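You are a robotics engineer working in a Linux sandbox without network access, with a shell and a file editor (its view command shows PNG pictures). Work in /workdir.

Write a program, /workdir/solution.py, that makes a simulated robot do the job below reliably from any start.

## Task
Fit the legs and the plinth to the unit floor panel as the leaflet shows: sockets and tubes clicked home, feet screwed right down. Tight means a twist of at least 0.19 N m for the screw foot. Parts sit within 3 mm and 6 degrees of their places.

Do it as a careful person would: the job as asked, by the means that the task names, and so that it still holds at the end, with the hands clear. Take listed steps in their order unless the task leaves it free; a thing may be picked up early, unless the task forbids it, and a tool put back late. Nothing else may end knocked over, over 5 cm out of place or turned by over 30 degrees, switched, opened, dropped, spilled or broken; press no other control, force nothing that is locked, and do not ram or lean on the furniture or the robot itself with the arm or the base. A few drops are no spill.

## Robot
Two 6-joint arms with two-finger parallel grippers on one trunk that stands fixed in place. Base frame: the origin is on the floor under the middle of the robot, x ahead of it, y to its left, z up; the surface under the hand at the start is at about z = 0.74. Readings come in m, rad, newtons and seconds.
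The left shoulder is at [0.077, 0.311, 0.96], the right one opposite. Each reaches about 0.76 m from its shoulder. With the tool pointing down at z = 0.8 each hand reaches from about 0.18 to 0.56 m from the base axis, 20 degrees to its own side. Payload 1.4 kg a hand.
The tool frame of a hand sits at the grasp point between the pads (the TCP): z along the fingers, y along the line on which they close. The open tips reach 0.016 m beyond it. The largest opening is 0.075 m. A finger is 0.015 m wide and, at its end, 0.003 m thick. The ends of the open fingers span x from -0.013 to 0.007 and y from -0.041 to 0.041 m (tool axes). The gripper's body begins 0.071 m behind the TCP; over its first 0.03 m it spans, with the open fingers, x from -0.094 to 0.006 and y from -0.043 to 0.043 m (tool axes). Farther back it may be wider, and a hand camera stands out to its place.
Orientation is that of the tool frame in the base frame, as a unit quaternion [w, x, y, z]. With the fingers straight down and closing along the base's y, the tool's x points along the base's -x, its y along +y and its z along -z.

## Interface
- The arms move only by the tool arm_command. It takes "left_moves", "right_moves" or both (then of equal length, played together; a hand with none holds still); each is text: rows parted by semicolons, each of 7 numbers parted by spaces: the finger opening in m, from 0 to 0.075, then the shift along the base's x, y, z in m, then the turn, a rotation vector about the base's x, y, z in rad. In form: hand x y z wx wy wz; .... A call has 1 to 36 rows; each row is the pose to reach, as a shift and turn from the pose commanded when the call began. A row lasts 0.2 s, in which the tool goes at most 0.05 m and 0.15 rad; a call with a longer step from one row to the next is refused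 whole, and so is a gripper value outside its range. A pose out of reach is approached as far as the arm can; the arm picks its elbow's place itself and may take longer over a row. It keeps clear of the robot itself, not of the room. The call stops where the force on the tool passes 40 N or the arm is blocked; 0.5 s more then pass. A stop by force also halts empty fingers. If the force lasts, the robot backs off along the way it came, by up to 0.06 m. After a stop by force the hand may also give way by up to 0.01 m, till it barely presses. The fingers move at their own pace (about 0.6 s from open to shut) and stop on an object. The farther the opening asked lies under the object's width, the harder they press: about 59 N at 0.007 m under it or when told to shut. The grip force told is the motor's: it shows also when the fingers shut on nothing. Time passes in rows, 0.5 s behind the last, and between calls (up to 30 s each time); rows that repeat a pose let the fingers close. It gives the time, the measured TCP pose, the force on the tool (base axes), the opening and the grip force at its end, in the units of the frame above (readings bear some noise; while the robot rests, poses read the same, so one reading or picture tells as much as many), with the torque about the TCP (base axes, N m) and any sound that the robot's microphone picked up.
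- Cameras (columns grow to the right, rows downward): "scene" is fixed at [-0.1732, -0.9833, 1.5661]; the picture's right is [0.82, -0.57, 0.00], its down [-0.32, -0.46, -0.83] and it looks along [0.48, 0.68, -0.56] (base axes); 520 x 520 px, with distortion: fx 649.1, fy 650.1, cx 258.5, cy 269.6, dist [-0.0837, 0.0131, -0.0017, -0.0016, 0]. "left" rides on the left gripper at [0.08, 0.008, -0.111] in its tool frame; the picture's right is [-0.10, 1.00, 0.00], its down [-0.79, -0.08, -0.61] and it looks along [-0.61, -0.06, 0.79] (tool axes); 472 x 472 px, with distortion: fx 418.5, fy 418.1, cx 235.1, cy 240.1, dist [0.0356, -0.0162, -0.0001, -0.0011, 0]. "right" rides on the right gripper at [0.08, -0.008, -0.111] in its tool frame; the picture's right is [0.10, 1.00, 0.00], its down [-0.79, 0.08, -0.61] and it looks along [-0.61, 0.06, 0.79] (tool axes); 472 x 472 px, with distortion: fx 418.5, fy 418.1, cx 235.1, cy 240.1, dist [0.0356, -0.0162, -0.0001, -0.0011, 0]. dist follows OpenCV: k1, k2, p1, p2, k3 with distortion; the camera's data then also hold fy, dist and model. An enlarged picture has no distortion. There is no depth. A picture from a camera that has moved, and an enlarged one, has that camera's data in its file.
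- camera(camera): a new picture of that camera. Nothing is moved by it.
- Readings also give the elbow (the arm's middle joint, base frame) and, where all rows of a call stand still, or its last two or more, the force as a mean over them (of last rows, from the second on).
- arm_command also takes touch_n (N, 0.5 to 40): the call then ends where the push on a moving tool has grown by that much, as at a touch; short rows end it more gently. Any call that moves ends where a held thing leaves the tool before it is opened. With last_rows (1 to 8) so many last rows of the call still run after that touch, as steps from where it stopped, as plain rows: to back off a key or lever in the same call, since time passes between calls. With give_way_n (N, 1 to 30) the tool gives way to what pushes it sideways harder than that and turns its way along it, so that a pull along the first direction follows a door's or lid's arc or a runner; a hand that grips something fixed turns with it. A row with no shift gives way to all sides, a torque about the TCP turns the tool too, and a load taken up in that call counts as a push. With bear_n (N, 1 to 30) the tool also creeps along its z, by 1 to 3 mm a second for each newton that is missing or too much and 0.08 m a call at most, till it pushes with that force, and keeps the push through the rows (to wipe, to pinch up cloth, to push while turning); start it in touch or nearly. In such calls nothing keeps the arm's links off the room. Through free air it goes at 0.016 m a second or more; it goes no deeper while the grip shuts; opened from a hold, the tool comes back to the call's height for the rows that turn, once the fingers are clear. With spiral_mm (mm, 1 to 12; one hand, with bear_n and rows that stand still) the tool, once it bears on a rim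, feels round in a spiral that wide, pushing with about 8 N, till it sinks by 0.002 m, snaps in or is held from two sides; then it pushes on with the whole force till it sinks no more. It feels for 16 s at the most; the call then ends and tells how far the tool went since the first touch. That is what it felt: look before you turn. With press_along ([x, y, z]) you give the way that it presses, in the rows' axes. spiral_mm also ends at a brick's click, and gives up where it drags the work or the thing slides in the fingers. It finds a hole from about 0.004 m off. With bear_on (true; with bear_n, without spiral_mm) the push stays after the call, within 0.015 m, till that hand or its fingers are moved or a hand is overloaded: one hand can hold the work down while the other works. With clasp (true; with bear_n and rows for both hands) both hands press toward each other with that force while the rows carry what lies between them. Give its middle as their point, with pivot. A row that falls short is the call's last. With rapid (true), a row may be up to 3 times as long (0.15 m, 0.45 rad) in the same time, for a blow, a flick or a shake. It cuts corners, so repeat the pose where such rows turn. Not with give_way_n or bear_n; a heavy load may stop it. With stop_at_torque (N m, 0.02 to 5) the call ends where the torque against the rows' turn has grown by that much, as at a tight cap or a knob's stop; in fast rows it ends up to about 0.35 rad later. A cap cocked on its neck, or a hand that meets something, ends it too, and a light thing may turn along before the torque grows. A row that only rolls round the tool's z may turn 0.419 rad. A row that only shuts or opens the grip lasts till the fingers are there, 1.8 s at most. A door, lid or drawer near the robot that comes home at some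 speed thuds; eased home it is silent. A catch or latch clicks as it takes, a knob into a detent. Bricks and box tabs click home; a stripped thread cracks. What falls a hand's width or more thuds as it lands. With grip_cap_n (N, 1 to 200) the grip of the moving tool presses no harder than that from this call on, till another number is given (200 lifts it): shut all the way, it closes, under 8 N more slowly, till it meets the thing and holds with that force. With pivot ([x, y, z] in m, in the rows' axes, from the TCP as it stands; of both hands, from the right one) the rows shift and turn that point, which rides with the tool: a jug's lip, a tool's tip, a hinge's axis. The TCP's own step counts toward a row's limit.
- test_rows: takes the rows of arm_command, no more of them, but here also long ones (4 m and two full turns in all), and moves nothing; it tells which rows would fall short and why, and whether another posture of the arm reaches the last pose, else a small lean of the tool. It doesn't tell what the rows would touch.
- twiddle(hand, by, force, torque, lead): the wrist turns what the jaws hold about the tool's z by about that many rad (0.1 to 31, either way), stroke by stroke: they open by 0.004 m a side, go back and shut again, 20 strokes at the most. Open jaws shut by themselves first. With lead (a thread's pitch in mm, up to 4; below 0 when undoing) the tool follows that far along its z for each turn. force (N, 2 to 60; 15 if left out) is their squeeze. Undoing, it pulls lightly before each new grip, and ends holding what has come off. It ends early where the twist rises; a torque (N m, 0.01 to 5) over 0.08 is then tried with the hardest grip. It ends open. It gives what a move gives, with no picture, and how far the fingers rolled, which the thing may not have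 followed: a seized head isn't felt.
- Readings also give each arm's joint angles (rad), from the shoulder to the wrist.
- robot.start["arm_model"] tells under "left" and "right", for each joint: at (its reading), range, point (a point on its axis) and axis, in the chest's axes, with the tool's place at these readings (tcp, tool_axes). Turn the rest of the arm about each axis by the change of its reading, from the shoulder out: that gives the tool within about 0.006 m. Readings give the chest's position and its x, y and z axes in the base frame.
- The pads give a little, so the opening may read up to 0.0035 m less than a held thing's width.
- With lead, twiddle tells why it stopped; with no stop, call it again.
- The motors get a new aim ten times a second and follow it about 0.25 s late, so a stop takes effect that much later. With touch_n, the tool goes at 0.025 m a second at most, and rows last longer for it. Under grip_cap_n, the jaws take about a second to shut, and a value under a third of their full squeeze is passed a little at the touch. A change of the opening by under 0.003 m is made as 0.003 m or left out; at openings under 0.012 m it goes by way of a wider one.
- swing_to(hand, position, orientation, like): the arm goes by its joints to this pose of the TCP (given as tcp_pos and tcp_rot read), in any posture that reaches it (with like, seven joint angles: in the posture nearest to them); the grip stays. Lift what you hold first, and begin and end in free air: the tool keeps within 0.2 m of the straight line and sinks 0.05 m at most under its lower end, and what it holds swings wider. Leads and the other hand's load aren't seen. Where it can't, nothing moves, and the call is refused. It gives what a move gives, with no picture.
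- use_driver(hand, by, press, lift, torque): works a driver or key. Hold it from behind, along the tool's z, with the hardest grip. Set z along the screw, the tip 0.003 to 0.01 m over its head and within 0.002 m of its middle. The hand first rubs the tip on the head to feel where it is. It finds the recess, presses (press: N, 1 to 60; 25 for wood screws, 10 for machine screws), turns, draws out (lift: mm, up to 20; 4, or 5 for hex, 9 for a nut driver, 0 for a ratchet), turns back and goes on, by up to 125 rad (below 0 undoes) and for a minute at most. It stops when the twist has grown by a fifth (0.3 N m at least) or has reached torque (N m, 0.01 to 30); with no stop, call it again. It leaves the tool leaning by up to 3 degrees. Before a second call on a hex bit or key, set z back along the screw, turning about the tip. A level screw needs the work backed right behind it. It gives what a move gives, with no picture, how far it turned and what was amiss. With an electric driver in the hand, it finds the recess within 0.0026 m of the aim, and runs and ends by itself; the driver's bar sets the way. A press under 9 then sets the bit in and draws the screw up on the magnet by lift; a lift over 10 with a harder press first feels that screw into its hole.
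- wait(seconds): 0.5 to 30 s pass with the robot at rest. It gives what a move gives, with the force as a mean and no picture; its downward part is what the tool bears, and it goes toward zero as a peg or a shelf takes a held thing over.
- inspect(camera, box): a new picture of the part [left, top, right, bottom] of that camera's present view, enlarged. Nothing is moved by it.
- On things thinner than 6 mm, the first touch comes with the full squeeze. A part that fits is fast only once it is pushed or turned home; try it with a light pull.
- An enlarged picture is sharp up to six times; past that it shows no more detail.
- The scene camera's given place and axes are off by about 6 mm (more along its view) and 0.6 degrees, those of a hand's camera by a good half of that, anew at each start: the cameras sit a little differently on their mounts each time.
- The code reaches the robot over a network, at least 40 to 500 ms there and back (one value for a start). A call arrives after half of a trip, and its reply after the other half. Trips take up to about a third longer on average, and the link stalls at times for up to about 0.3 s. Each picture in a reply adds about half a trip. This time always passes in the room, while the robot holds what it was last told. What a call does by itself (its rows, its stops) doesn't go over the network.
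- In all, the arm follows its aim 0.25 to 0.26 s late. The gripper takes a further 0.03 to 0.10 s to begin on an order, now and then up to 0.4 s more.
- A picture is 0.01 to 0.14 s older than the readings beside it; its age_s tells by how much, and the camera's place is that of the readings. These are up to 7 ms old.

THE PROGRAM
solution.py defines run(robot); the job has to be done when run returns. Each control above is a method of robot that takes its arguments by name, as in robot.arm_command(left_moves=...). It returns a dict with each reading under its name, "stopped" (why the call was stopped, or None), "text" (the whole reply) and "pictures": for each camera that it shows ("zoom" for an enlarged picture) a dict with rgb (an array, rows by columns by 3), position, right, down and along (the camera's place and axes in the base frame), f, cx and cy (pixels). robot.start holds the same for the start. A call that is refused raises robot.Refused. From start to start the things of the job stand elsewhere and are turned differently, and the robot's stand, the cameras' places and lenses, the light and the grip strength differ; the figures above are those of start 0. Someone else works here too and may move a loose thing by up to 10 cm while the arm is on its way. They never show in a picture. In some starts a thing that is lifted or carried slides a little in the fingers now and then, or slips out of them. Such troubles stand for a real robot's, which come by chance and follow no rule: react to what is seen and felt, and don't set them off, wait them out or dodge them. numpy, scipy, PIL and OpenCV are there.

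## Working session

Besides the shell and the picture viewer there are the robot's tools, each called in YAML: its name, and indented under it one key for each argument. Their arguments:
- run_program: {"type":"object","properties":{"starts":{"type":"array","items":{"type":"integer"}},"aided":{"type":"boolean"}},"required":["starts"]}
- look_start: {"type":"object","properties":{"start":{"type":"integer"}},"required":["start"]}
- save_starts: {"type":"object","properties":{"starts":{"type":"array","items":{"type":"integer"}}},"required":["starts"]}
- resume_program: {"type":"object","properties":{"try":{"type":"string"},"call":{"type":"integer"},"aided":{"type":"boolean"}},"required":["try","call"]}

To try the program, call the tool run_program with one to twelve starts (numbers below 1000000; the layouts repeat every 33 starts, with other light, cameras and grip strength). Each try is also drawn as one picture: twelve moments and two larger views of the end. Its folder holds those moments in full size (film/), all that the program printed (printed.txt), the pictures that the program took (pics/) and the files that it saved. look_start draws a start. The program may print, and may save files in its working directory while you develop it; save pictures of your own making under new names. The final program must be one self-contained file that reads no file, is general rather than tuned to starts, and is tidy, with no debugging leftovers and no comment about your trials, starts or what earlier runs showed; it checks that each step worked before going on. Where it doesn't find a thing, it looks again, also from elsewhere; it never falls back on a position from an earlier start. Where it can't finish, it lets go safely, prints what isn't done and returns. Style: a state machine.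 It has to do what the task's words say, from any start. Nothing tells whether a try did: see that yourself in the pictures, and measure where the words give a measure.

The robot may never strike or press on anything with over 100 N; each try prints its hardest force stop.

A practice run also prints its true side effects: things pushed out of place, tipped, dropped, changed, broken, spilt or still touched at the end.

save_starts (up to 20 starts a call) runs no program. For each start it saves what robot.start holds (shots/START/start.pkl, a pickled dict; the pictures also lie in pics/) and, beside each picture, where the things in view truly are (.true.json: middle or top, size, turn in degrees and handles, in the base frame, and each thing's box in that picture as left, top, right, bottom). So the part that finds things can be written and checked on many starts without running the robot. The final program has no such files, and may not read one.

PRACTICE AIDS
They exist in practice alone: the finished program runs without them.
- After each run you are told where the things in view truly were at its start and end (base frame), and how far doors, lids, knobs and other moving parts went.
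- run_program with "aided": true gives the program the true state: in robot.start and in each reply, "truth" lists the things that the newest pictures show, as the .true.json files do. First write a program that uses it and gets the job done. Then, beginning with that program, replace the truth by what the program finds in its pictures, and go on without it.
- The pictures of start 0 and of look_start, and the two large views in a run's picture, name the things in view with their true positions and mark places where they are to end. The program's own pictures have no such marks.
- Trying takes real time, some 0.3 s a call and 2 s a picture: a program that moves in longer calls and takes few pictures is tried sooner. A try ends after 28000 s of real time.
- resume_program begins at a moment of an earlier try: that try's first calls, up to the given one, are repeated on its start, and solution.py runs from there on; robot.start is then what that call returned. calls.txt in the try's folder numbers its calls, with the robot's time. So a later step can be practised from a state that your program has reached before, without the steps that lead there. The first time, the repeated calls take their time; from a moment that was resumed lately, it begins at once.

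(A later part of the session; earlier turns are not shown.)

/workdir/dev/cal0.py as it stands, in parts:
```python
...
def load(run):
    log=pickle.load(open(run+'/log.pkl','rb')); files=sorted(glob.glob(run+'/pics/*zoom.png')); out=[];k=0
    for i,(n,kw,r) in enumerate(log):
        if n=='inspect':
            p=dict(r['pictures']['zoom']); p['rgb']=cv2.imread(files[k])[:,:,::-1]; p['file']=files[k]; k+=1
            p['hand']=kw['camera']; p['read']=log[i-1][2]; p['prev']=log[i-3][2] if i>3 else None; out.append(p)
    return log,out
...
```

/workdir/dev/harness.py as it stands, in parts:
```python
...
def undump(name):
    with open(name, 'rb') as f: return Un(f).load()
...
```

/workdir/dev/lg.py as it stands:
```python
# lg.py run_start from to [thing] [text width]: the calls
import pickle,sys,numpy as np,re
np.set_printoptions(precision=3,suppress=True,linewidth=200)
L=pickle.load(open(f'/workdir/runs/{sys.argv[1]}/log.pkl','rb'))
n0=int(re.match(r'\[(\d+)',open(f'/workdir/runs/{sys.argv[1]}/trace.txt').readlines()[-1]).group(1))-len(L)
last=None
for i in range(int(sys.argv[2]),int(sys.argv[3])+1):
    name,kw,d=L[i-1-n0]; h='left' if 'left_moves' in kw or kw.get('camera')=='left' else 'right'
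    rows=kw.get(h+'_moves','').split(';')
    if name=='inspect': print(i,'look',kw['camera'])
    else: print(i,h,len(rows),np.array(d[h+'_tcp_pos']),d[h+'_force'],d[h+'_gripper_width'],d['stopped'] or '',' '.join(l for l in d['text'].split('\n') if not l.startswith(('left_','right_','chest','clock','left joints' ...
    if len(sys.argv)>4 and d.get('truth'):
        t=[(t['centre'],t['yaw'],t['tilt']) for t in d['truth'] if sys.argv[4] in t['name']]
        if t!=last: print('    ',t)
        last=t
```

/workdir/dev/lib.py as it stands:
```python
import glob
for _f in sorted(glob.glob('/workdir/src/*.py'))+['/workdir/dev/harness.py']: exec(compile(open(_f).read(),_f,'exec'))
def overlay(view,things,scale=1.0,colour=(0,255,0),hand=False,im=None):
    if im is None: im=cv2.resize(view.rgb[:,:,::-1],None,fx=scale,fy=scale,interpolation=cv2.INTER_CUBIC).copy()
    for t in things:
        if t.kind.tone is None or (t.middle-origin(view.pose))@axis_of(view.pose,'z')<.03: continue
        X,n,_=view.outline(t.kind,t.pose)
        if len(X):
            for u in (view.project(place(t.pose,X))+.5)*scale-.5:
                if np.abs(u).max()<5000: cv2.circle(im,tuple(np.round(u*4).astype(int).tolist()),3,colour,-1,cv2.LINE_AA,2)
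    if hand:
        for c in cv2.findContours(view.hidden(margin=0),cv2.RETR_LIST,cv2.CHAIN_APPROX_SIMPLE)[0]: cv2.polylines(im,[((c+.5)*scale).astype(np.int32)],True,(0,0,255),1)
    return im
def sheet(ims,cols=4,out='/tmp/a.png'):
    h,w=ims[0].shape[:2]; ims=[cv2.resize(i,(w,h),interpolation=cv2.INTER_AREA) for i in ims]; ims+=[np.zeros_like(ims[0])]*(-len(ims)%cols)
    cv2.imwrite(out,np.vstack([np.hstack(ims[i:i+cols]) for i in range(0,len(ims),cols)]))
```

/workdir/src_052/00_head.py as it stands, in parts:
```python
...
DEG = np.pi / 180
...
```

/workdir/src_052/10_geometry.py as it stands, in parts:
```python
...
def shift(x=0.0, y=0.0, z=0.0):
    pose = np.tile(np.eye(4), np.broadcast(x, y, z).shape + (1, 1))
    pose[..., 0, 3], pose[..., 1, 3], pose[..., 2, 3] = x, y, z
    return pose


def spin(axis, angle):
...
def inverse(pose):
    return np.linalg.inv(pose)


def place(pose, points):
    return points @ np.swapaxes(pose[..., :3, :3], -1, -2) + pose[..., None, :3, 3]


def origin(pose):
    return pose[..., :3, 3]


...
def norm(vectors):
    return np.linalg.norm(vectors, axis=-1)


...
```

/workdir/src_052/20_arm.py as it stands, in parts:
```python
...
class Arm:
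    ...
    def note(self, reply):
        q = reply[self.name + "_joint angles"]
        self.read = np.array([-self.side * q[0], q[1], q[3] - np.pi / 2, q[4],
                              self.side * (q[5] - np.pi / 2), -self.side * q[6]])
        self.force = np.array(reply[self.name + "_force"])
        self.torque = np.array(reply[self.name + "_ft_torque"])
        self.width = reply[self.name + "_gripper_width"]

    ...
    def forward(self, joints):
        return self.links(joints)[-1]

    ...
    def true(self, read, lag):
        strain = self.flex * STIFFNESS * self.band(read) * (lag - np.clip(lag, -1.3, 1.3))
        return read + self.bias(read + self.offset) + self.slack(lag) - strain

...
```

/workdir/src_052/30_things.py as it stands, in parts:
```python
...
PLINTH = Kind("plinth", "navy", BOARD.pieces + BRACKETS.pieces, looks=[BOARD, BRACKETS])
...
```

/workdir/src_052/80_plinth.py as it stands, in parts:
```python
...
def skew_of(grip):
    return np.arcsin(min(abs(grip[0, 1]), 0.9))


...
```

View /workdir/runs/052_start130/film.png

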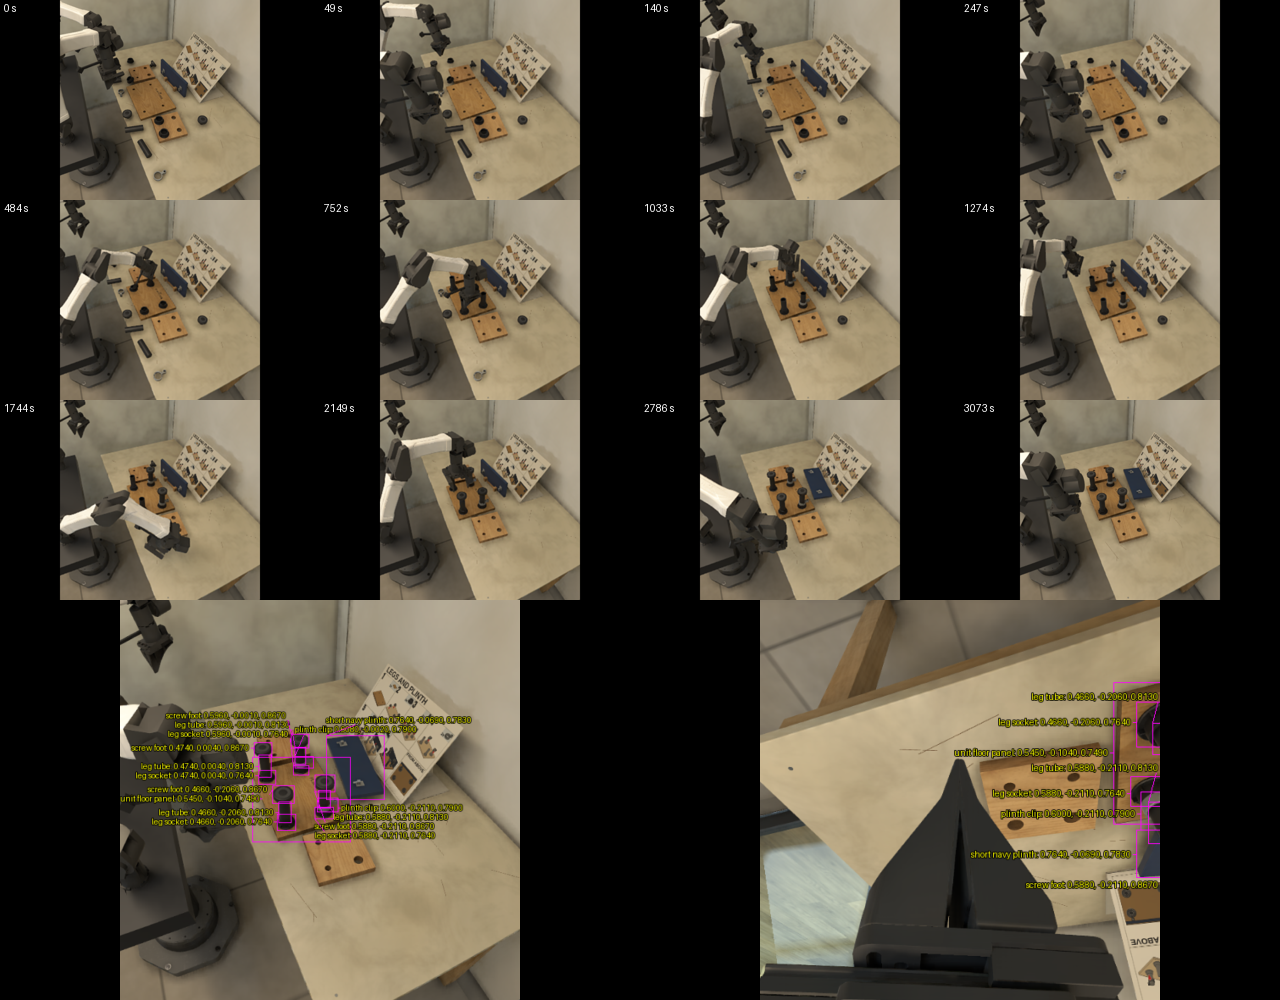

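View /tmp/a.png

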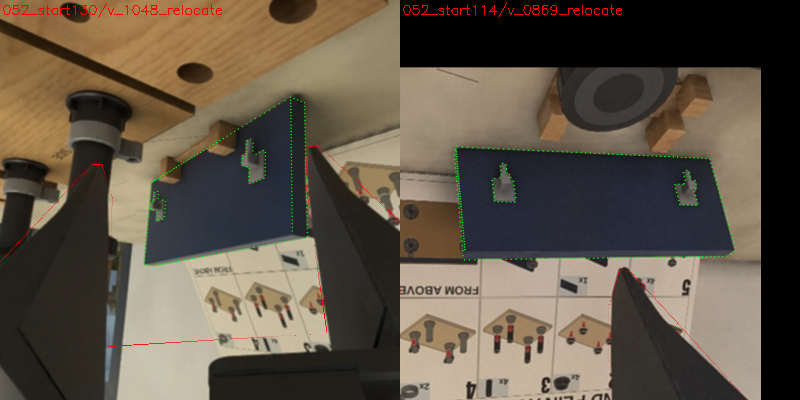

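```bash
cd /workdir; python3 - <<'E'
import pickle,glob
for r in ('052_start130','052_start114','052_start123','052_start111'):
    L=pickle.load(open(f'runs/{r}/log.pkl','rb')); last=None
    for i,(n,kw,d) in enumerate(L):
        for t in d.get('truth') or []:
            if 'stand' in t['name'] and 'leaf' not in t['name']:
                k=(t['name'],t['centre'],t['size'],t['yaw'],t['tilt'])
                if k!=last: print(r,i+1,k); last=k
E
```

```text
(no output)
```

```bash
cd /workdir; python3 - <<'E'
import pickle,glob
for r in ('052_start130','052_start114','052_start123','052_start111'):
    L=pickle.load(open(f'runs/{r}/log.pkl','rb')); last=None
    for i,(n,kw,d) in enumerate(L):
        for t in d.get('truth') or []:
            if 'plinth holder' in t['name']:
                k=(t['name'],t['centre'],t['size'],t['yaw'],t['tilt'])
                if k!=last: print(r,i+1,k); last=k
E
cat dev/rp.py; python3 dev/lg.py 052_start114 880 893 navy 60
```

```text
052_start130 84 ('plinth holder', [0.752, -0.043, 0.754], [0.14, 0.072, 0.028], -84.0, 0)
052_start130 1063 ('plinth holder', [0.751, -0.043, 0.754], [0.14, 0.072, 0.028], -84.0, 0)
052_start130 1065 ('plinth holder', [0.747, -0.043, 0.754], [0.14, 0.072, 0.028], -83.0, 0)
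052_start130 1070 ('plinth holder', [0.748, -0.043, 0.754], [0.14, 0.072, 0.028], -82.0, 0)
052_start130 1071 ('plinth holder', [0.793, -0.039, 0.754], [0.14, 0.072, 0.028], -99.0, 0)
052_start114 242 ('plinth holder', [0.677, -0.1, 0.754], [0.14, 0.072, 0.028], -90.0, 0)
052_start114 891 ('plinth holder', [0.677, -0.1, 0.754], [0.14, 0.072, 0.028], -91.0, 0)
052_start123 12 ('plinth holder', [0.577, 0.05, 0.754], [0.14, 0.072, 0.028], -90.0, 0)
# rp.py run_start from to [kind]: least clearance of the commanded paths to fitted things
exec(open('/workdir/dev/lib.py').read())
run,a,b=sys.argv[1],int(sys.argv[2]),int(sys.argv[3]); kn=sys.argv[4] if len(sys.argv)>4 else 'clip'
cks=[f for f in sorted(glob.glob(f'/workdir/runs/{run}/ck_*.pkl')) if int(f.split('ck_')[1][:4])<=a]
job=undump(cks[-1])[0]; rig=job.rig; L=pickle.load(open(f'/workdir/runs/{run}/log.pkl','rb'))
for i in range(a,b+1):
    n,kw,d=L[i-1]
    for arm in rig.arms:
        if arm.name+'_moves' in kw:
            prev=[x[2] for x in L[:i-1] if arm.name+'_joint angles' in x[2]][-1]; arm.note(prev); T0=arm.forward(arm.read)
            rows=np.array([[float(v) for v in r.split()] for r in kw[arm.name+'_moves'].split(';')])
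            T=np.array([T0]+[twisted(T0,r[1:],origin(T0)) for r in rows]); T=np.vstack([glide(u,v,0.004) for u,v in zip(T[:-1],T[1:])])
            q=arm.solve(T)[0]; q=q+arm.bias(q); out=[]
            for t in rig.things:
                if kn in t.kind.name or kn=='all':
                    c=room_around(*balls_of(arm,q,max(rows[0,0],d[arm.name+'_gripper_width'])),[t],0)
                    if c.min()<0.03: out.append(f'{t.kind.name}{t.seat[1] if t.seat else ""} {c.min()*1e3:.0f}@{c.argmin()/len(c):.2f}')
            print(i,arm.name[0],len(rows),np.round(d[arm.name+'_tcp_pos'],3),d[arm.name+'_gripper_width'],*out)
880 left 3 [0.757 0.049 0.843] [9.6, -3.1, -4.3] 0.0598  
     [([0.758, -0.09, 0.8], -86.0, 0)]
881 left 1 [0.755 0.049 0.838] [9.5, -2.2, -3.4] 0.0391  
     [([0.761, -0.089, 0.801], -86.0, 3)]
882 left 4 [0.752 0.041 0.839] [1.2, 5.5, 0.2] 0.0391  
     [([0.759, -0.09, 0.8], -86.0, 1)]
883 left 3 [0.754 0.048 0.84 ] [3.9, 4.3, -3.2] 0.0389  
     [([0.762, -0.084, 0.8], -86.0, 0)]
884 look right
885 left 15 [0.755 0.043 0.896] [-1.0, 7.0, -6.2] 0.0377  
     [([0.767, -0.088, 0.858], -85.0, 2)]
886 left 5 [0.739 0.05  0.902] [12.5, 3.1, -4.0] 0.035  
     [([0.741, -0.088, 0.858], -86.0, 4)]
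887 left 5 [0.719 0.046 0.895] [12.6, 1.4, -4.3] 0.0334  
     [([0.722, -0.095, 0.857], -85.0, 2)]
888 left 5 [0.701 0.047 0.892] [9.0, 2.8, -5.0] 0.032  
     [([0.703, -0.096, 0.853], -86.0, 2)]
889 left 5 [0.682 0.046 0.893] [9.1, 1.9, -4.2] 0.0306  
     [([0.682, -0.096, 0.849], -86.0, 4)]
890 left 5 [0.666 0.045 0.894] [9.5, 1.8, -4.7] 0.0297  
     [([0.665, -0.097, 0.848], -87.0, 4)]
891 left 5 [0.649 0.036 0.919] [0.7, 0.0, -0.4] 0.012 stopped in row 4 (right hand): the held thing left the tool; the commanded pose is now the measured one stopped in row 4 (right hand): the held thing left the tool;
     [([0.662, -0.093, 0.828], -75.0, 0)]
892 left 3 [0.647 0.037 0.945] [7.6, -1.0, -1.2] 0.0  
893 right 8 [ 0.626 -0.243  0.964] [7.0, 0.3, -1.6] 0.0  
```

```bash
cd /workdir; cat > dev/bite.py <<'E'
# bite.py run_start from to : finger tips in the true plinth's frame
exec(open('/workdir/dev/lib.py').read())
run,a,b=sys.argv[1],int(sys.argv[2]),int(sys.argv[3])
cks=[f for f in sorted(glob.glob(f'/workdir/runs/{run}/ck_*.pkl')) if int(f.split('ck_')[1][:4])<=a]
job=undump(cks[-1])[0]; rig=job.rig; L=pickle.load(open(f'/workdir/runs/{run}/log.pkl','rb')); P=None
for i in range(a,b+1):
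    n,kw,d=L[i-1]
    for t in d.get('truth') or []:
        if 'navy' in t['name']: P=shift(*t['centre'])@spin('z',t['yaw']*DEG)@shift(*-PLINTH.middle); tt=t
    if n!='arm_command' or P is None: continue
    out=[]; pos=[]
    for arm in rig.arms:
        arm.note(d); T=arm.forward(arm.true(arm.read,np.zeros(6))); G=inverse(P)@T; w=arm.width; pos.append(origin(T))
        tips=place(G,np.array([(-0.003,s*w/2,0.016) for s in (-1,1)])); tips=tips[np.argsort(tips[:,1])]
        cmd=kw.get(arm.name+'_moves','0').split(';')[-1].split()[0]
        out.append(f"{arm.name[0]} w{w*1e3:.1f}/{float(cmd)*1e3:.0f} skew{skew_of(G)/DEG:.0f} near{(150-abs(tips[0,0])*1e3):.0f},{tips[0,1]*1e3:.0f},{tips[0,2]*1e3:.0f} far{(150-abs(tips[1,0])*1e3):.0f},{tips[1,1]*1e3:.0f},{tips[1,2]*1e3:.0f} gf{d[arm.name+'_gripper_force']}")
    print(i,*out,f'sep {norm(pos[0]-pos[1])*1e3:.0f}',tt['centre'],tt['tilt'],sep=' | ')
E
python3 dev/bite.py 052_start130 1058 1068; python3 dev/bite.py 052_start114 879 891; python3 dev/bite.py 052_start114 1012 1024; python3 dev/bite.py 046_start91 940 950
```

```text
1058 | r w71.0/0 skew56 near37,-2,73 far-22,38,72 gf0.0 | l w56.2/56 skew39 near57,-4,80 far21,39,79 gf0.0 | sep 275 | [0.738, -0.044, 0.805] | 0
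1059 | r w71.0/0 skew56 near37,-2,73 far-22,38,72 gf0.0 | l w56.2/56 skew39 near59,-0,87 far24,44,88 gf0.0 | sep 273 | [0.738, -0.044, 0.805] | 0
1060 | r w71.0/0 skew56 near37,-2,73 far-22,38,72 gf0.1 | l w56.2/56 skew39 near58,-2,84 far23,42,84 gf0.0 | sep 274 | [0.738, -0.044, 0.805] | 0
1061 | r w49.9/48 skew56 near29,4,74 far-13,32,73 gf0.9 | l w36.3/34 skew38 near52,5,84 far30,33,84 gf7.7 | sep 272 | [0.738, -0.044, 0.805] | 0
1062 | r w47.6/48 skew56 near31,5,74 far-8,31,73 gf2.3 | l w36.3/34 skew37 near56,2,85 far34,31,85 gf7.9 | sep 265 | [0.738, -0.044, 0.805] | 0
1063 | r w42.9/38 skew56 near28,8,75 far-7,32,74 gf7.8 | l w36.7/28 skew37 near57,3,85 far34,32,85 gf8.4 | sep 266 | [0.737, -0.044, 0.805] | 1
1065 | r w39.4/38 skew57 near25,7,83 far-8,28,82 gf7.0 | l w35.9/28 skew36 near55,2,85 far33,31,84 gf8.4 | sep 269 | [0.738, -0.045, 0.844] | 2
1066 | r w35.5/34 skew55 near16,7,88 far-13,27,88 gf4.2 | l w33.1/0 skew32 near53,1,84 far36,30,84 gf9.3 | sep 277 | [0.725, -0.058, 0.848] | 2
1067 | r w31.6/31 skew51 near9,6,93 far-15,26,93 gf2.3 | l w31.6/0 skew28 near53,2,95 far38,30,94 gf8.8 | sep 282 | [0.71, -0.066, 0.839] | 2
1068 | r w28.1/29 skew48 near-3,7,118 far-24,26,118 gf0.0 | l w29.6/0 skew26 near53,7,106 far40,34,105 gf4.4 | sep 293 | [0.692, -0.068, 0.814] | 8
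879 | r w69.9/0 skew56 near56,4,93 far-2,43,95 gf0.0 | l w59.8/60 skew45 near48,6,109 far6,48,109 gf0.3 | sep 267 | [0.759, -0.09, 0.8] | 1
880 | r w69.9/0 skew56 near56,4,92 far-2,44,93 gf0.0 | l w59.8/60 skew44 near52,3,106 far10,46,106 gf0.1 | sep 263 | [0.758, -0.09, 0.8] | 0
881 | r w49.0/48 skew56 near47,7,91 far6,35,92 gf1.7 | l w39.1/38 skew44 near46,5,101 far19,33,100 gf0.0 | sep 262 | [0.761, -0.089, 0.801] | 3
882 | r w49.9/48 skew55 near52,6,92 far11,35,92 gf4.8 | l w39.1/38 skew42 near53,2,102 far26,31,102 gf7.0 | sep 250 | [0.759, -0.09, 0.8] | 1
883 | r w40.0/38 skew55 near40,6,91 far7,29,91 gf6.4 | l w38.9/31 skew43 near52,2,104 far25,31,104 gf10.4 | sep 259 | [0.762, -0.084, 0.8] | 0
885 | r w39.8/38 skew57 near41,1,91 far8,22,91 gf5.5 | l w37.7/31 skew42 near51,-1,101 far26,28,101 gf10.0 | sep 258 | [0.767, -0.088, 0.858] | 2
886 | r w36.6/36 skew55 near32,11,82 far2,32,82 gf4.0 | l w35.0/30 skew40 near45,10,108 far22,36,108 gf7.7 | sep 272 | [0.741, -0.088, 0.858] | 4
887 | r w34.0/33 skew54 near31,9,93 far4,29,94 gf2.9 | l w33.4/29 skew37 near40,11,102 far20,38,101 gf7.3 | sep 276 | [0.722, -0.095, 0.857] | 2
888 | r w30.6/31 skew51 near27,11,99 far3,30,100 gf2.1 | l w32.0/28 skew35 near38,10,103 far19,37,103 gf8.5 | sep 280 | [0.703, -0.096, 0.853] | 2
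889 | r w30.4/30 skew49 near24,9,96 far1,29,96 gf1.6 | l w30.6/0 skew32 near38,12,108 far22,38,107 gf9.0 | sep 282 | [0.682, -0.096, 0.849] | 4
890 | r w27.8/28 skew45 near19,10,98 far-0,30,99 gf1.6 | l w29.7/0 skew31 near38,12,109 far23,37,108 gf7.4 | sep 285 | [0.665, -0.097, 0.848] | 4
891 | r w0.0/0 skew49 near35,-32,133 far35,-32,133 gf28.8 | l w12.0/0 skew15 near49,24,155 far46,36,156 gf0.0 | sep 255 | [0.662, -0.093, 0.828] | 0
1012 | r w56.1/0 skew41 near34,0,90 far-3,43,90 gf0.1 | l w41.4/42 skew9 near28,-1,68 far21,40,68 gf0.1 | sep 288 | [0.662, -0.093, 0.828] | 0
1013 | r w56.1/0 skew41 near34,0,90 far-3,43,90 gf0.0 | l w41.4/42 skew9 near30,1,71 far24,41,71 gf0.1 | sep 286 | [0.662, -0.093, 0.828] | 0
1014 | r w35.2/34 skew41 near28,7,90 far5,34,91 gf0.0 | l w19.3/0 skew9 near28,9,70 far25,28,70 gf10.0 | sep 286 | [0.663, -0.093, 0.828] | 1
1015 | r w35.0/34 skew40 near33,8,93 far10,35,93 gf2.6 | l w19.1/0 skew9 near29,8,70 far26,27,70 gf9.4 | sep 280 | [0.663, -0.094, 0.828] | 1
1016 | r w34.5/29 skew40 near33,9,95 far10,35,95 gf8.6 | l w19.1/0 skew9 near29,8,69 far26,27,69 gf9.5 | sep 280 | [0.663, -0.094, 0.829] | 1
1018 | r w34.5/29 skew41 near34,8,98 far11,34,98 gf8.8 | l w18.6/0 skew7 near29,10,72 far27,29,72 gf10.1 | sep 279 | [0.661, -0.094, 0.849] | 1
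1019 | r w32.2/0 skew38 near31,11,90 far11,36,90 gf8.8 | l w18.6/0 skew8 near29,9,70 far27,28,70 gf11.8 | sep 280 | [0.645, -0.097, 0.859] | 1
1020 | r w30.6/0 skew35 near29,10,89 far11,35,89 gf8.7 | l w18.9/0 skew8 near28,10,71 far25,29,71 gf12.2 | sep 283 | [0.631, -0.099, 0.86] | 1
1021 | r w29.0/0 skew33 near28,11,89 far13,35,89 gf8.3 | l w18.9/0 skew8 near26,11,69 far23,29,69 gf12.5 | sep 285 | [0.617, -0.101, 0.862] | 1
1022 | r w27.6/0 skew31 near27,11,89 far13,35,89 gf10.4 | l w18.9/0 skew8 near25,11,70 far22,30,70 gf12.6 | sep 287 | [0.602, -0.102, 0.861] | 1
940 | r w60.1/0 skew47 near32,-4,74 far-11,37,75 gf0.2 | l w40.0/40 skew3 near35,-5,55 far33,35,55 gf0.1 | sep 283 | [0.634, -0.15, 0.805] | 0
941 | r w60.1/0 skew47 near32,-4,74 far-11,37,75 gf0.0 | l w40.0/40 skew3 near35,-4,56 far33,36,56 gf0.1 | sep 283 | [0.634, -0.15, 0.805] | 0
942 | r w39.0/38 skew46 near23,5,70 far-5,33,71 gf0.2 | l w17.4/0 skew4 near36,7,57 far35,24,57 gf13.5 | sep 282 | [0.633, -0.149, 0.805] | 0
943 | r w39.3/38 skew45 near28,5,70 far0,33,71 gf1.4 | l w17.4/0 skew4 near37,7,57 far36,24,57 gf13.9 | sep 276 | [0.633, -0.149, 0.805] | 0
944 | r w38.6/31 skew45 near29,6,71 far2,34,71 gf9.5 | l w17.2/0 skew4 near38,8,58 far37,25,59 gf13.5 | sep 274 | [0.633, -0.149, 0.805] | 0
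946 | r w41.0/31 skew45 near37,2,85 far8,31,86 gf9.7 | l w17.2/0 skew3 near37,9,57 far36,26,58 gf12.1 | sep 269 | [0.635, -0.153, 0.858] | 1
947 | r w36.9/29 skew41 near27,7,80 far3,34,80 gf8.6 | l w17.2/0 skew3 near37,10,58 far36,27,58 gf12.2 | sep 277 | [0.612, -0.138, 0.845] | 2
948 | r w34.2/0 skew37 near25,7,79 far5,34,79 gf7.8 | l w17.2/0 skew3 near36,11,60 far35,28,60 gf11.2 | sep 278 | [0.597, -0.129, 0.848] | 2
949 | r w31.1/0 skew33 near23,9,79 far6,35,79 gf10.0 | l w17.2/0 skew4 near35,12,61 far34,29,61 gf12.6 | sep 280 | [0.58, -0.116, 0.847] | 1
950 | r w28.6/0 skew29 near21,10,78 far8,35,78 gf9.3 | l w17.2/0 skew4 near33,14,61 far31,31,61 gf12.6 | sep 283 | [0.564, -0.107, 0.847] | 1
```

```bash
cd /workdir; grep -E "DRAG|SETBACK|MOVE foot" runs/052_start118/trace.txt | cut -c1-150; grep -E "DRAG|SETBACK|MOVE foot" runs/052_start103/trace.txt | cut -c1-150;  grep -E "DRAG|SETBACK|MOVE foot" runs/052_start122/trace.txt | cut -c1-150 | head -12; grep -E "DRAG|SETBACK|MOVE foot" runs/052_start130/trace.txt | cut -c1-150 | head -20
```

```text
[124 203s] SETBACK take a part slipped out of the left hand 
[262 434s] SETBACK take the socket is not where it was 
[374 646s] SETBACK take the tube is not where it was 
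[637 1150s] MOVE foot 0 left [ 0.39 -0.03  0.76] 1 tilt 36 final 2.5000
[752 1372s] MOVE foot 1 right [ 0.46 -0.26  0.76] 0 tilt 30 final 1.9000
[858 1582s] MOVE foot 2 left [0.75 0.23 0.76] 0 tilt 50 ('rest', array([0.41, 0.33, 0.74]), 12) 6.3000
[875 1642s] MOVE foot 2 left [0.41 0.33 0.76] 0 tilt 15 final 0.6000
[960 1824s] DRAG right [ 0.789 -0.312  0.778] [ 0.744 -0.311  0.778]
[996 1920s] DRAG right [ 0.771 -0.312  0.792] [ 0.726 -0.312  0.792]
[1040 2024s] DRAG right [ 0.771 -0.312  0.792] [ 0.726 -0.312  0.792]
[1080 2124s] DRAG right [ 0.771 -0.312  0.792] [ 0.726 -0.312  0.792]
[1116 2221s] DRAG right [ 0.771 -0.312  0.792] [ 0.726 -0.312  0.792]
[1152 2315s] DRAG right [ 0.771 -0.312  0.792] [ 0.726 -0.312  0.792]
[1193 2416s] DRAG right [ 0.771 -0.312  0.792] [ 0.726 -0.312  0.792]
[1231 2510s] DRAG right [ 0.771 -0.312  0.792] [ 0.726 -0.312  0.792]
[1272 2609s] DRAG right [ 0.771 -0.312  0.792] [ 0.726 -0.312  0.792]
[1309 2702s] DRAG right [ 0.771 -0.312  0.792] [ 0.726 -0.312  0.792]
[1350 2799s] DRAG right [ 0.771 -0.312  0.792] [ 0.726 -0.312  0.792]
[1383 2887s] DRAG right [ 0.771 -0.312  0.792] [ 0.726 -0.312  0.792]
[1423 2986s] DRAG right [ 0.771 -0.312  0.792] [ 0.726 -0.312  0.792]
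[1460 3079s] DRAG right [ 0.771 -0.312  0.792] [ 0.726 -0.312  0.792]
[1502 3179s] DRAG right [ 0.771 -0.312  0.792] [ 0.726 -0.312  0.792]
[1541 3279s] DRAG right [ 0.771 -0.312  0.792] [ 0.726 -0.312  0.792]
[436 912s] MOVE foot 0 left [0.42 0.46 0.76] 1 tilt 20 final 1.1000
[530 1133s] MOVE foot 1 right [ 0.5  -0.37  0.76] 0 tilt 25 final 1.5000
[637 1376s] MOVE foot 2 right [ 0.69 -0.2   0.76] 0 tilt 40 ('rest', array([0.49, 0.04, 0.76]), 0) 1.2000
[656 1415s] MOVE foot 2 left [0.49 0.04 0.78] 0 tilt 10 final 0.5000
[725 1602s] DRAG left [0.776 0.316 0.778] [0.731 0.315 0.778]
[763 1720s] MOVE foot 3 left [0.76 0.3  0.76] 59 tilt 51 ('rest', array([0.37, 0.3 , 0.74]), 0) 4.7000
[778 1780s] MOVE foot 3 left [0.37 0.3  0.76] 0 tilt 20 final 1.0000
[263 583s] SETBACK take the tube is not where it was 
[493 1125s] MOVE foot 0 right [ 0.63 -0.38  0.76] 0 tilt 25 final 1.4000
[584 1358s] MOVE foot 1 left [0.55 0.32 0.76] 1 tilt 9 ('rest', array([0.37, 0.09, 0.74]), 0) 0.2000
[601 1398s] MOVE foot 1 right [0.36 0.09 0.76] 0 tilt 10 final 0.5000
[683 1618s] MOVE foot 2 left [0.69 0.07 0.76] 0 tilt 45 ('rest', array([ 0.47, -0.16,  0.76]), 0) 1.7000
[700 1661s] MOVE foot 2 right [ 0.47 -0.16  0.78] 0 tilt 5 final 0.3000
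[786 1887s] SETBACK choose no foot is in sight 
[833 2002s] SETBACK choose no foot can be brought to its seat 
[881 2149s] SETBACK choose no foot can be brought to its seat 
[929 2298s] SETBACK choose no foot can be brought to its seat 
[975 2444s] SETBACK choose no foot can be brought to its seat 
[1023 2594s] SETBACK choose no foot can be brought to its seat 
[454 923s] MOVE foot 0 right [ 0.38 -0.21  0.76] 1 tilt 40 final 3.2000
[597 1217s] MOVE foot 1 left [0.45 0.32 0.76] 1 tilt 5 ('rest', array([0.42, 0.12, 0.74]), 0) 0.1000
[613 1250s] MOVE foot 1 right [0.42 0.12 0.76] 0 tilt 25 final 1.6000
[728 1504s] MOVE foot 2 right [ 0.75 -0.43  0.76] 0 tilt 66 ('rest', array([ 0.43, -0.35,  0.75]), 59) 11.5000
[736 1544s] SETBACK take the foot was missed 
[774 1607s] MOVE foot 2 right [ 0.75 -0.43  0.76] 1 tilt 67 ('rest', array([ 0.43, -0.35,  0.75]), 59) 14.5000
[786 1655s] SETBACK set_down a part slipped out of the right hand 
[823 1729s] MOVE foot 2 right [ 0.44 -0.41  0.76] 59 tilt 32 final 2.8000
[929 1972s] MOVE foot 3 left [0.72 0.19 0.76] 59 tilt 59 ('rest', array([0.4 , 0.3 , 0.75]), 59) 5.9000
[932 2012s] MOVE foot 3 left [0.71 0.2  0.76] 59 tilt 54 ('rest', array([0.4 , 0.3 , 0.75]), 59) 4.5000
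[947 2061s] MOVE foot 3 left [0.42 0.3  0.76] 59 tilt 9 ('rest', array([ 0.54, -0.12,  0.76]), 0) 1.1000
[965 2096s] MOVE foot 3 right [ 0.54 -0.12  0.78] 0 tilt 15 final 0.6000
[1071 2359s] SETBACK take_plinth a part slipped out of the right hand 
[1072 2360s] SETBACK recover a part slipped out of the left hand 
[1113 2449s] SETBACK choose no plinth is in sight 
[1161 2550s] SETBACK choose no plinth is in sight 
[1207 2650s] SETBACK choose no plinth is in sight 
[1257 2763s] SETBACK choose no plinth is in sight 
[1303 2856s] SETBACK choose no plinth is in sight 
[1353 2965s] SETBACK choose no plinth is in sight 
```

```bash
cd /workdir; python3 - <<'E'
import pickle,numpy as np
np.set_printoptions(precision=3,suppress=True,linewidth=200)
for r,rg in (('052_start118',list(range(961,970))+list(range(997,1008))),('052_start103',range(726,736))):
    L=pickle.load(open(f'runs/{r}/log.pkl','rb'))
    for i in rg:
        n,kw,d=L[i-1]
        h='left' if 'left_moves' in kw else 'right'
        if n=='arm_command': print(i,h,len(kw[h+'_moves'].split(';')),d[h+'_tcp_pos'],d[h+'_force'],np.array(d[h+'_joint angles']),d['stopped'],[(t['centre'],t['yaw'],t['tilt']) for t in d.get('truth') or [] if 'foot' in t['name'] and t['centre'][0]>0.72])
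E
ls runs/052_start118/pics | sed -n '1,3p'; ls runs/052_start118/film
```

```text
961 left 25 [0.2497, 0.3885, 1.02] [3.7, 0.9, 2.3] [-0.443 -0.197  0.     1.827  1.36   1.564  0.007] None [([0.792, -0.301, 0.76], -13.0, 0)]
962 right 24 [0.7422, -0.313, 0.8099] [-7.7, -0.2, 2.7] [ 0.058  1.161  0.     1.206 -0.255  1.618 -1.564] None [([0.792, -0.301, 0.76], -13.0, 0)]
963 right 6 [0.7731, -0.3074, 0.7867] [-13.1, -1.4, 3.4] [ 0.066  1.365  0.     0.887 -0.154  1.637 -1.539] None [([0.792, -0.301, 0.76], -13.0, 0)]
964 right 23 [0.7434, -0.3083, 0.7778] [10.1, -0.7, -4.4] [ 0.07   1.253  0.     1.168 -0.323  1.646 -1.536] None [([0.774, -0.3, 0.76], -17.0, 58)]
965 right 1 [0.7434, -0.3083, 0.7778] [9.4, 0.0, -4.4] [ 0.07   1.253  0.     1.168 -0.323  1.646 -1.536] None [([0.774, -0.3, 0.76], -18.0, 59)]
966 right 2 [0.7259, -0.3074, 0.7882] [8.2, -0.1, -3.7] [ 0.073  1.161  0.     1.316 -0.374  1.646 -1.532] None [([0.774, -0.3, 0.76], -18.0, 59)]
967 right 6 [0.6922, -0.3089, 0.808] [6.9, 0.0, -4.4] [ 0.077  1.005  0.     1.559 -0.464  1.655 -1.532] None [([0.774, -0.3, 0.76], -18.0, 59)]
968 right 11 [0.5742, -0.4684, 0.9262] [-0.3, 0.9, -3.2] [-0.363  0.559  0.     1.466  0.578  1.175 -1.808] None [([0.774, -0.3, 0.76], -18.0, 59)]
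997 left 22 [0.2483, 0.3904, 1.0214] [3.4, -0.2, 2.0] [-0.459 -0.195  0.     1.82   1.367  1.555 -0.01 ] None [([0.774, -0.3, 0.76], -18.0, 59)]
998 right 23 [0.7257, -0.309, 0.8353] [-10.4, -1.8, 2.5] [ 0.07   1.065  0.     1.154  0.047  1.637 -1.531] None [([0.774, -0.3, 0.76], -18.0, 59)]
999 right 6 [0.7542, -0.3101, 0.8051] [-11.8, -0.6, 2.3] [ 0.061  1.272  0.     0.846  0.157  1.625 -1.524] None [([0.774, -0.3, 0.76], -18.0, 59)]
1000 right 26 [0.7249, -0.3102, 0.791] [10.3, 0.3, -2.7] [ 0.066  1.155  0.     1.15  -0.03   1.632 -1.525] None [([0.775, -0.3, 0.76], -17.0, 59)]
1001 right 1 [0.7249, -0.3102, 0.791] [10.3, 0.8, -3.1] [ 0.066  1.155  0.     1.15  -0.03   1.632 -1.525] None [([0.775, -0.3, 0.76], -17.0, 59)]
1002 right 2 [0.7087, -0.311, 0.8049] [9.5, -0.5, -2.6] [ 0.066  1.059  0.     1.286 -0.073  1.634 -1.524] None [([0.775, -0.3, 0.76], -17.0, 59)]
1003 right 6 [0.6782, -0.3098, 0.8288] [7.9, -1.3, -2.7] [ 0.073  0.901  0.     1.503 -0.133  1.637 -1.52 ] None [([0.775, -0.3, 0.76], -17.0, 59)]
1004 right 10 [0.5187, -0.3998, 0.9178] [7.3, 0.4, -0.3] [-0.147  0.403  0.     1.665  0.593  1.508 -1.285] None [([0.775, -0.3, 0.76], -17.0, 59)]
1006 right 7 [0.5349, -0.2971, 0.935] [-7.4, -0.7, -2.2] [ 0.073  0.501  0.     1.415  0.791  1.555 -0.89 ] None [([0.775, -0.3, 0.76], -17.0, 59)]
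726 left 32 [0.7245, 0.3203, 0.8144] [0.6, 0.0, 3.3] [ 0.056  1.091  0.     1.262 -0.175  1.653 -1.484] None [([0.779, 0.306, 0.76], 58.0, 0)]
727 left 6 [0.7575, 0.315, 0.7883] [-12.9, 1.2, 3.4] [ 0.061  1.299  0.     0.942 -0.065  1.658 -1.487] None [([0.78, 0.306, 0.76], 58.0, 0)]
728 left 4 [0.7568, 0.3145, 0.791] [-0.3, 0.6, -4.2] [ 0.063  1.292  0.     0.941 -0.047  1.658 -1.485] None [([0.779, 0.306, 0.76], 58.0, 1)]
729 left 3 [0.7586, 0.3146, 0.7936] [-0.1, 0.8, -3.6] [ 0.063  1.292  0.     0.934 -0.049  1.658 -1.48 ] None [([0.78, 0.306, 0.76], 58.0, 0)]
730 left 25 [0.7286, 0.3138, 0.7775] [9.4, 0.7, -3.9] [ 0.068  1.199  0.     1.199 -0.215  1.667 -1.478] None [([0.764, 0.311, 0.76], 67.0, 58)]
731 left 1 [0.7286, 0.3138, 0.7775] [9.4, -0.3, -4.4] [ 0.068  1.199  0.     1.199 -0.215  1.667 -1.478] None [([0.763, 0.296, 0.76], 59.0, 58)]
732 left 2 [0.7126, 0.3129, 0.7899] [9.7, -0.1, -4.6] [ 0.072  1.108  0.     1.335 -0.262  1.667 -1.477] None [([0.763, 0.296, 0.76], 58.0, 59)]
733 left 6 [0.6796, 0.3135, 0.8083] [7.8, 0.3, -4.1] [ 0.075  0.958  0.     1.56  -0.33   1.67  -1.47 ] None [([0.763, 0.296, 0.76], 58.0, 59)]
734 left 21 [0.2477, 0.3919, 1.0235] [4.3, 0.9, 3.1] [-0.436 -0.201  0.     1.817  1.368  1.609  0.051] None [([0.763, 0.296, 0.76], 58.0, 59)]
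735 right 23 [0.5619, -0.0293, 0.9683] [-5.3, -4.8, -1.8] [ 0.569  0.902  0.     0.651  1.072  1.604 -1.004] None [([0.763, 0.296, 0.76], 58.0, 59)]
000_left.json
000_left.png
000_right.json
00_0s.png
01_76s.png
02_143s.png
03_301s.png
04_580s.png
05_799s.png
06_1099s.png
07_1356s.png
08_1892s.png
09_2609s.png
10_2922s.png
11_3390s.png
```

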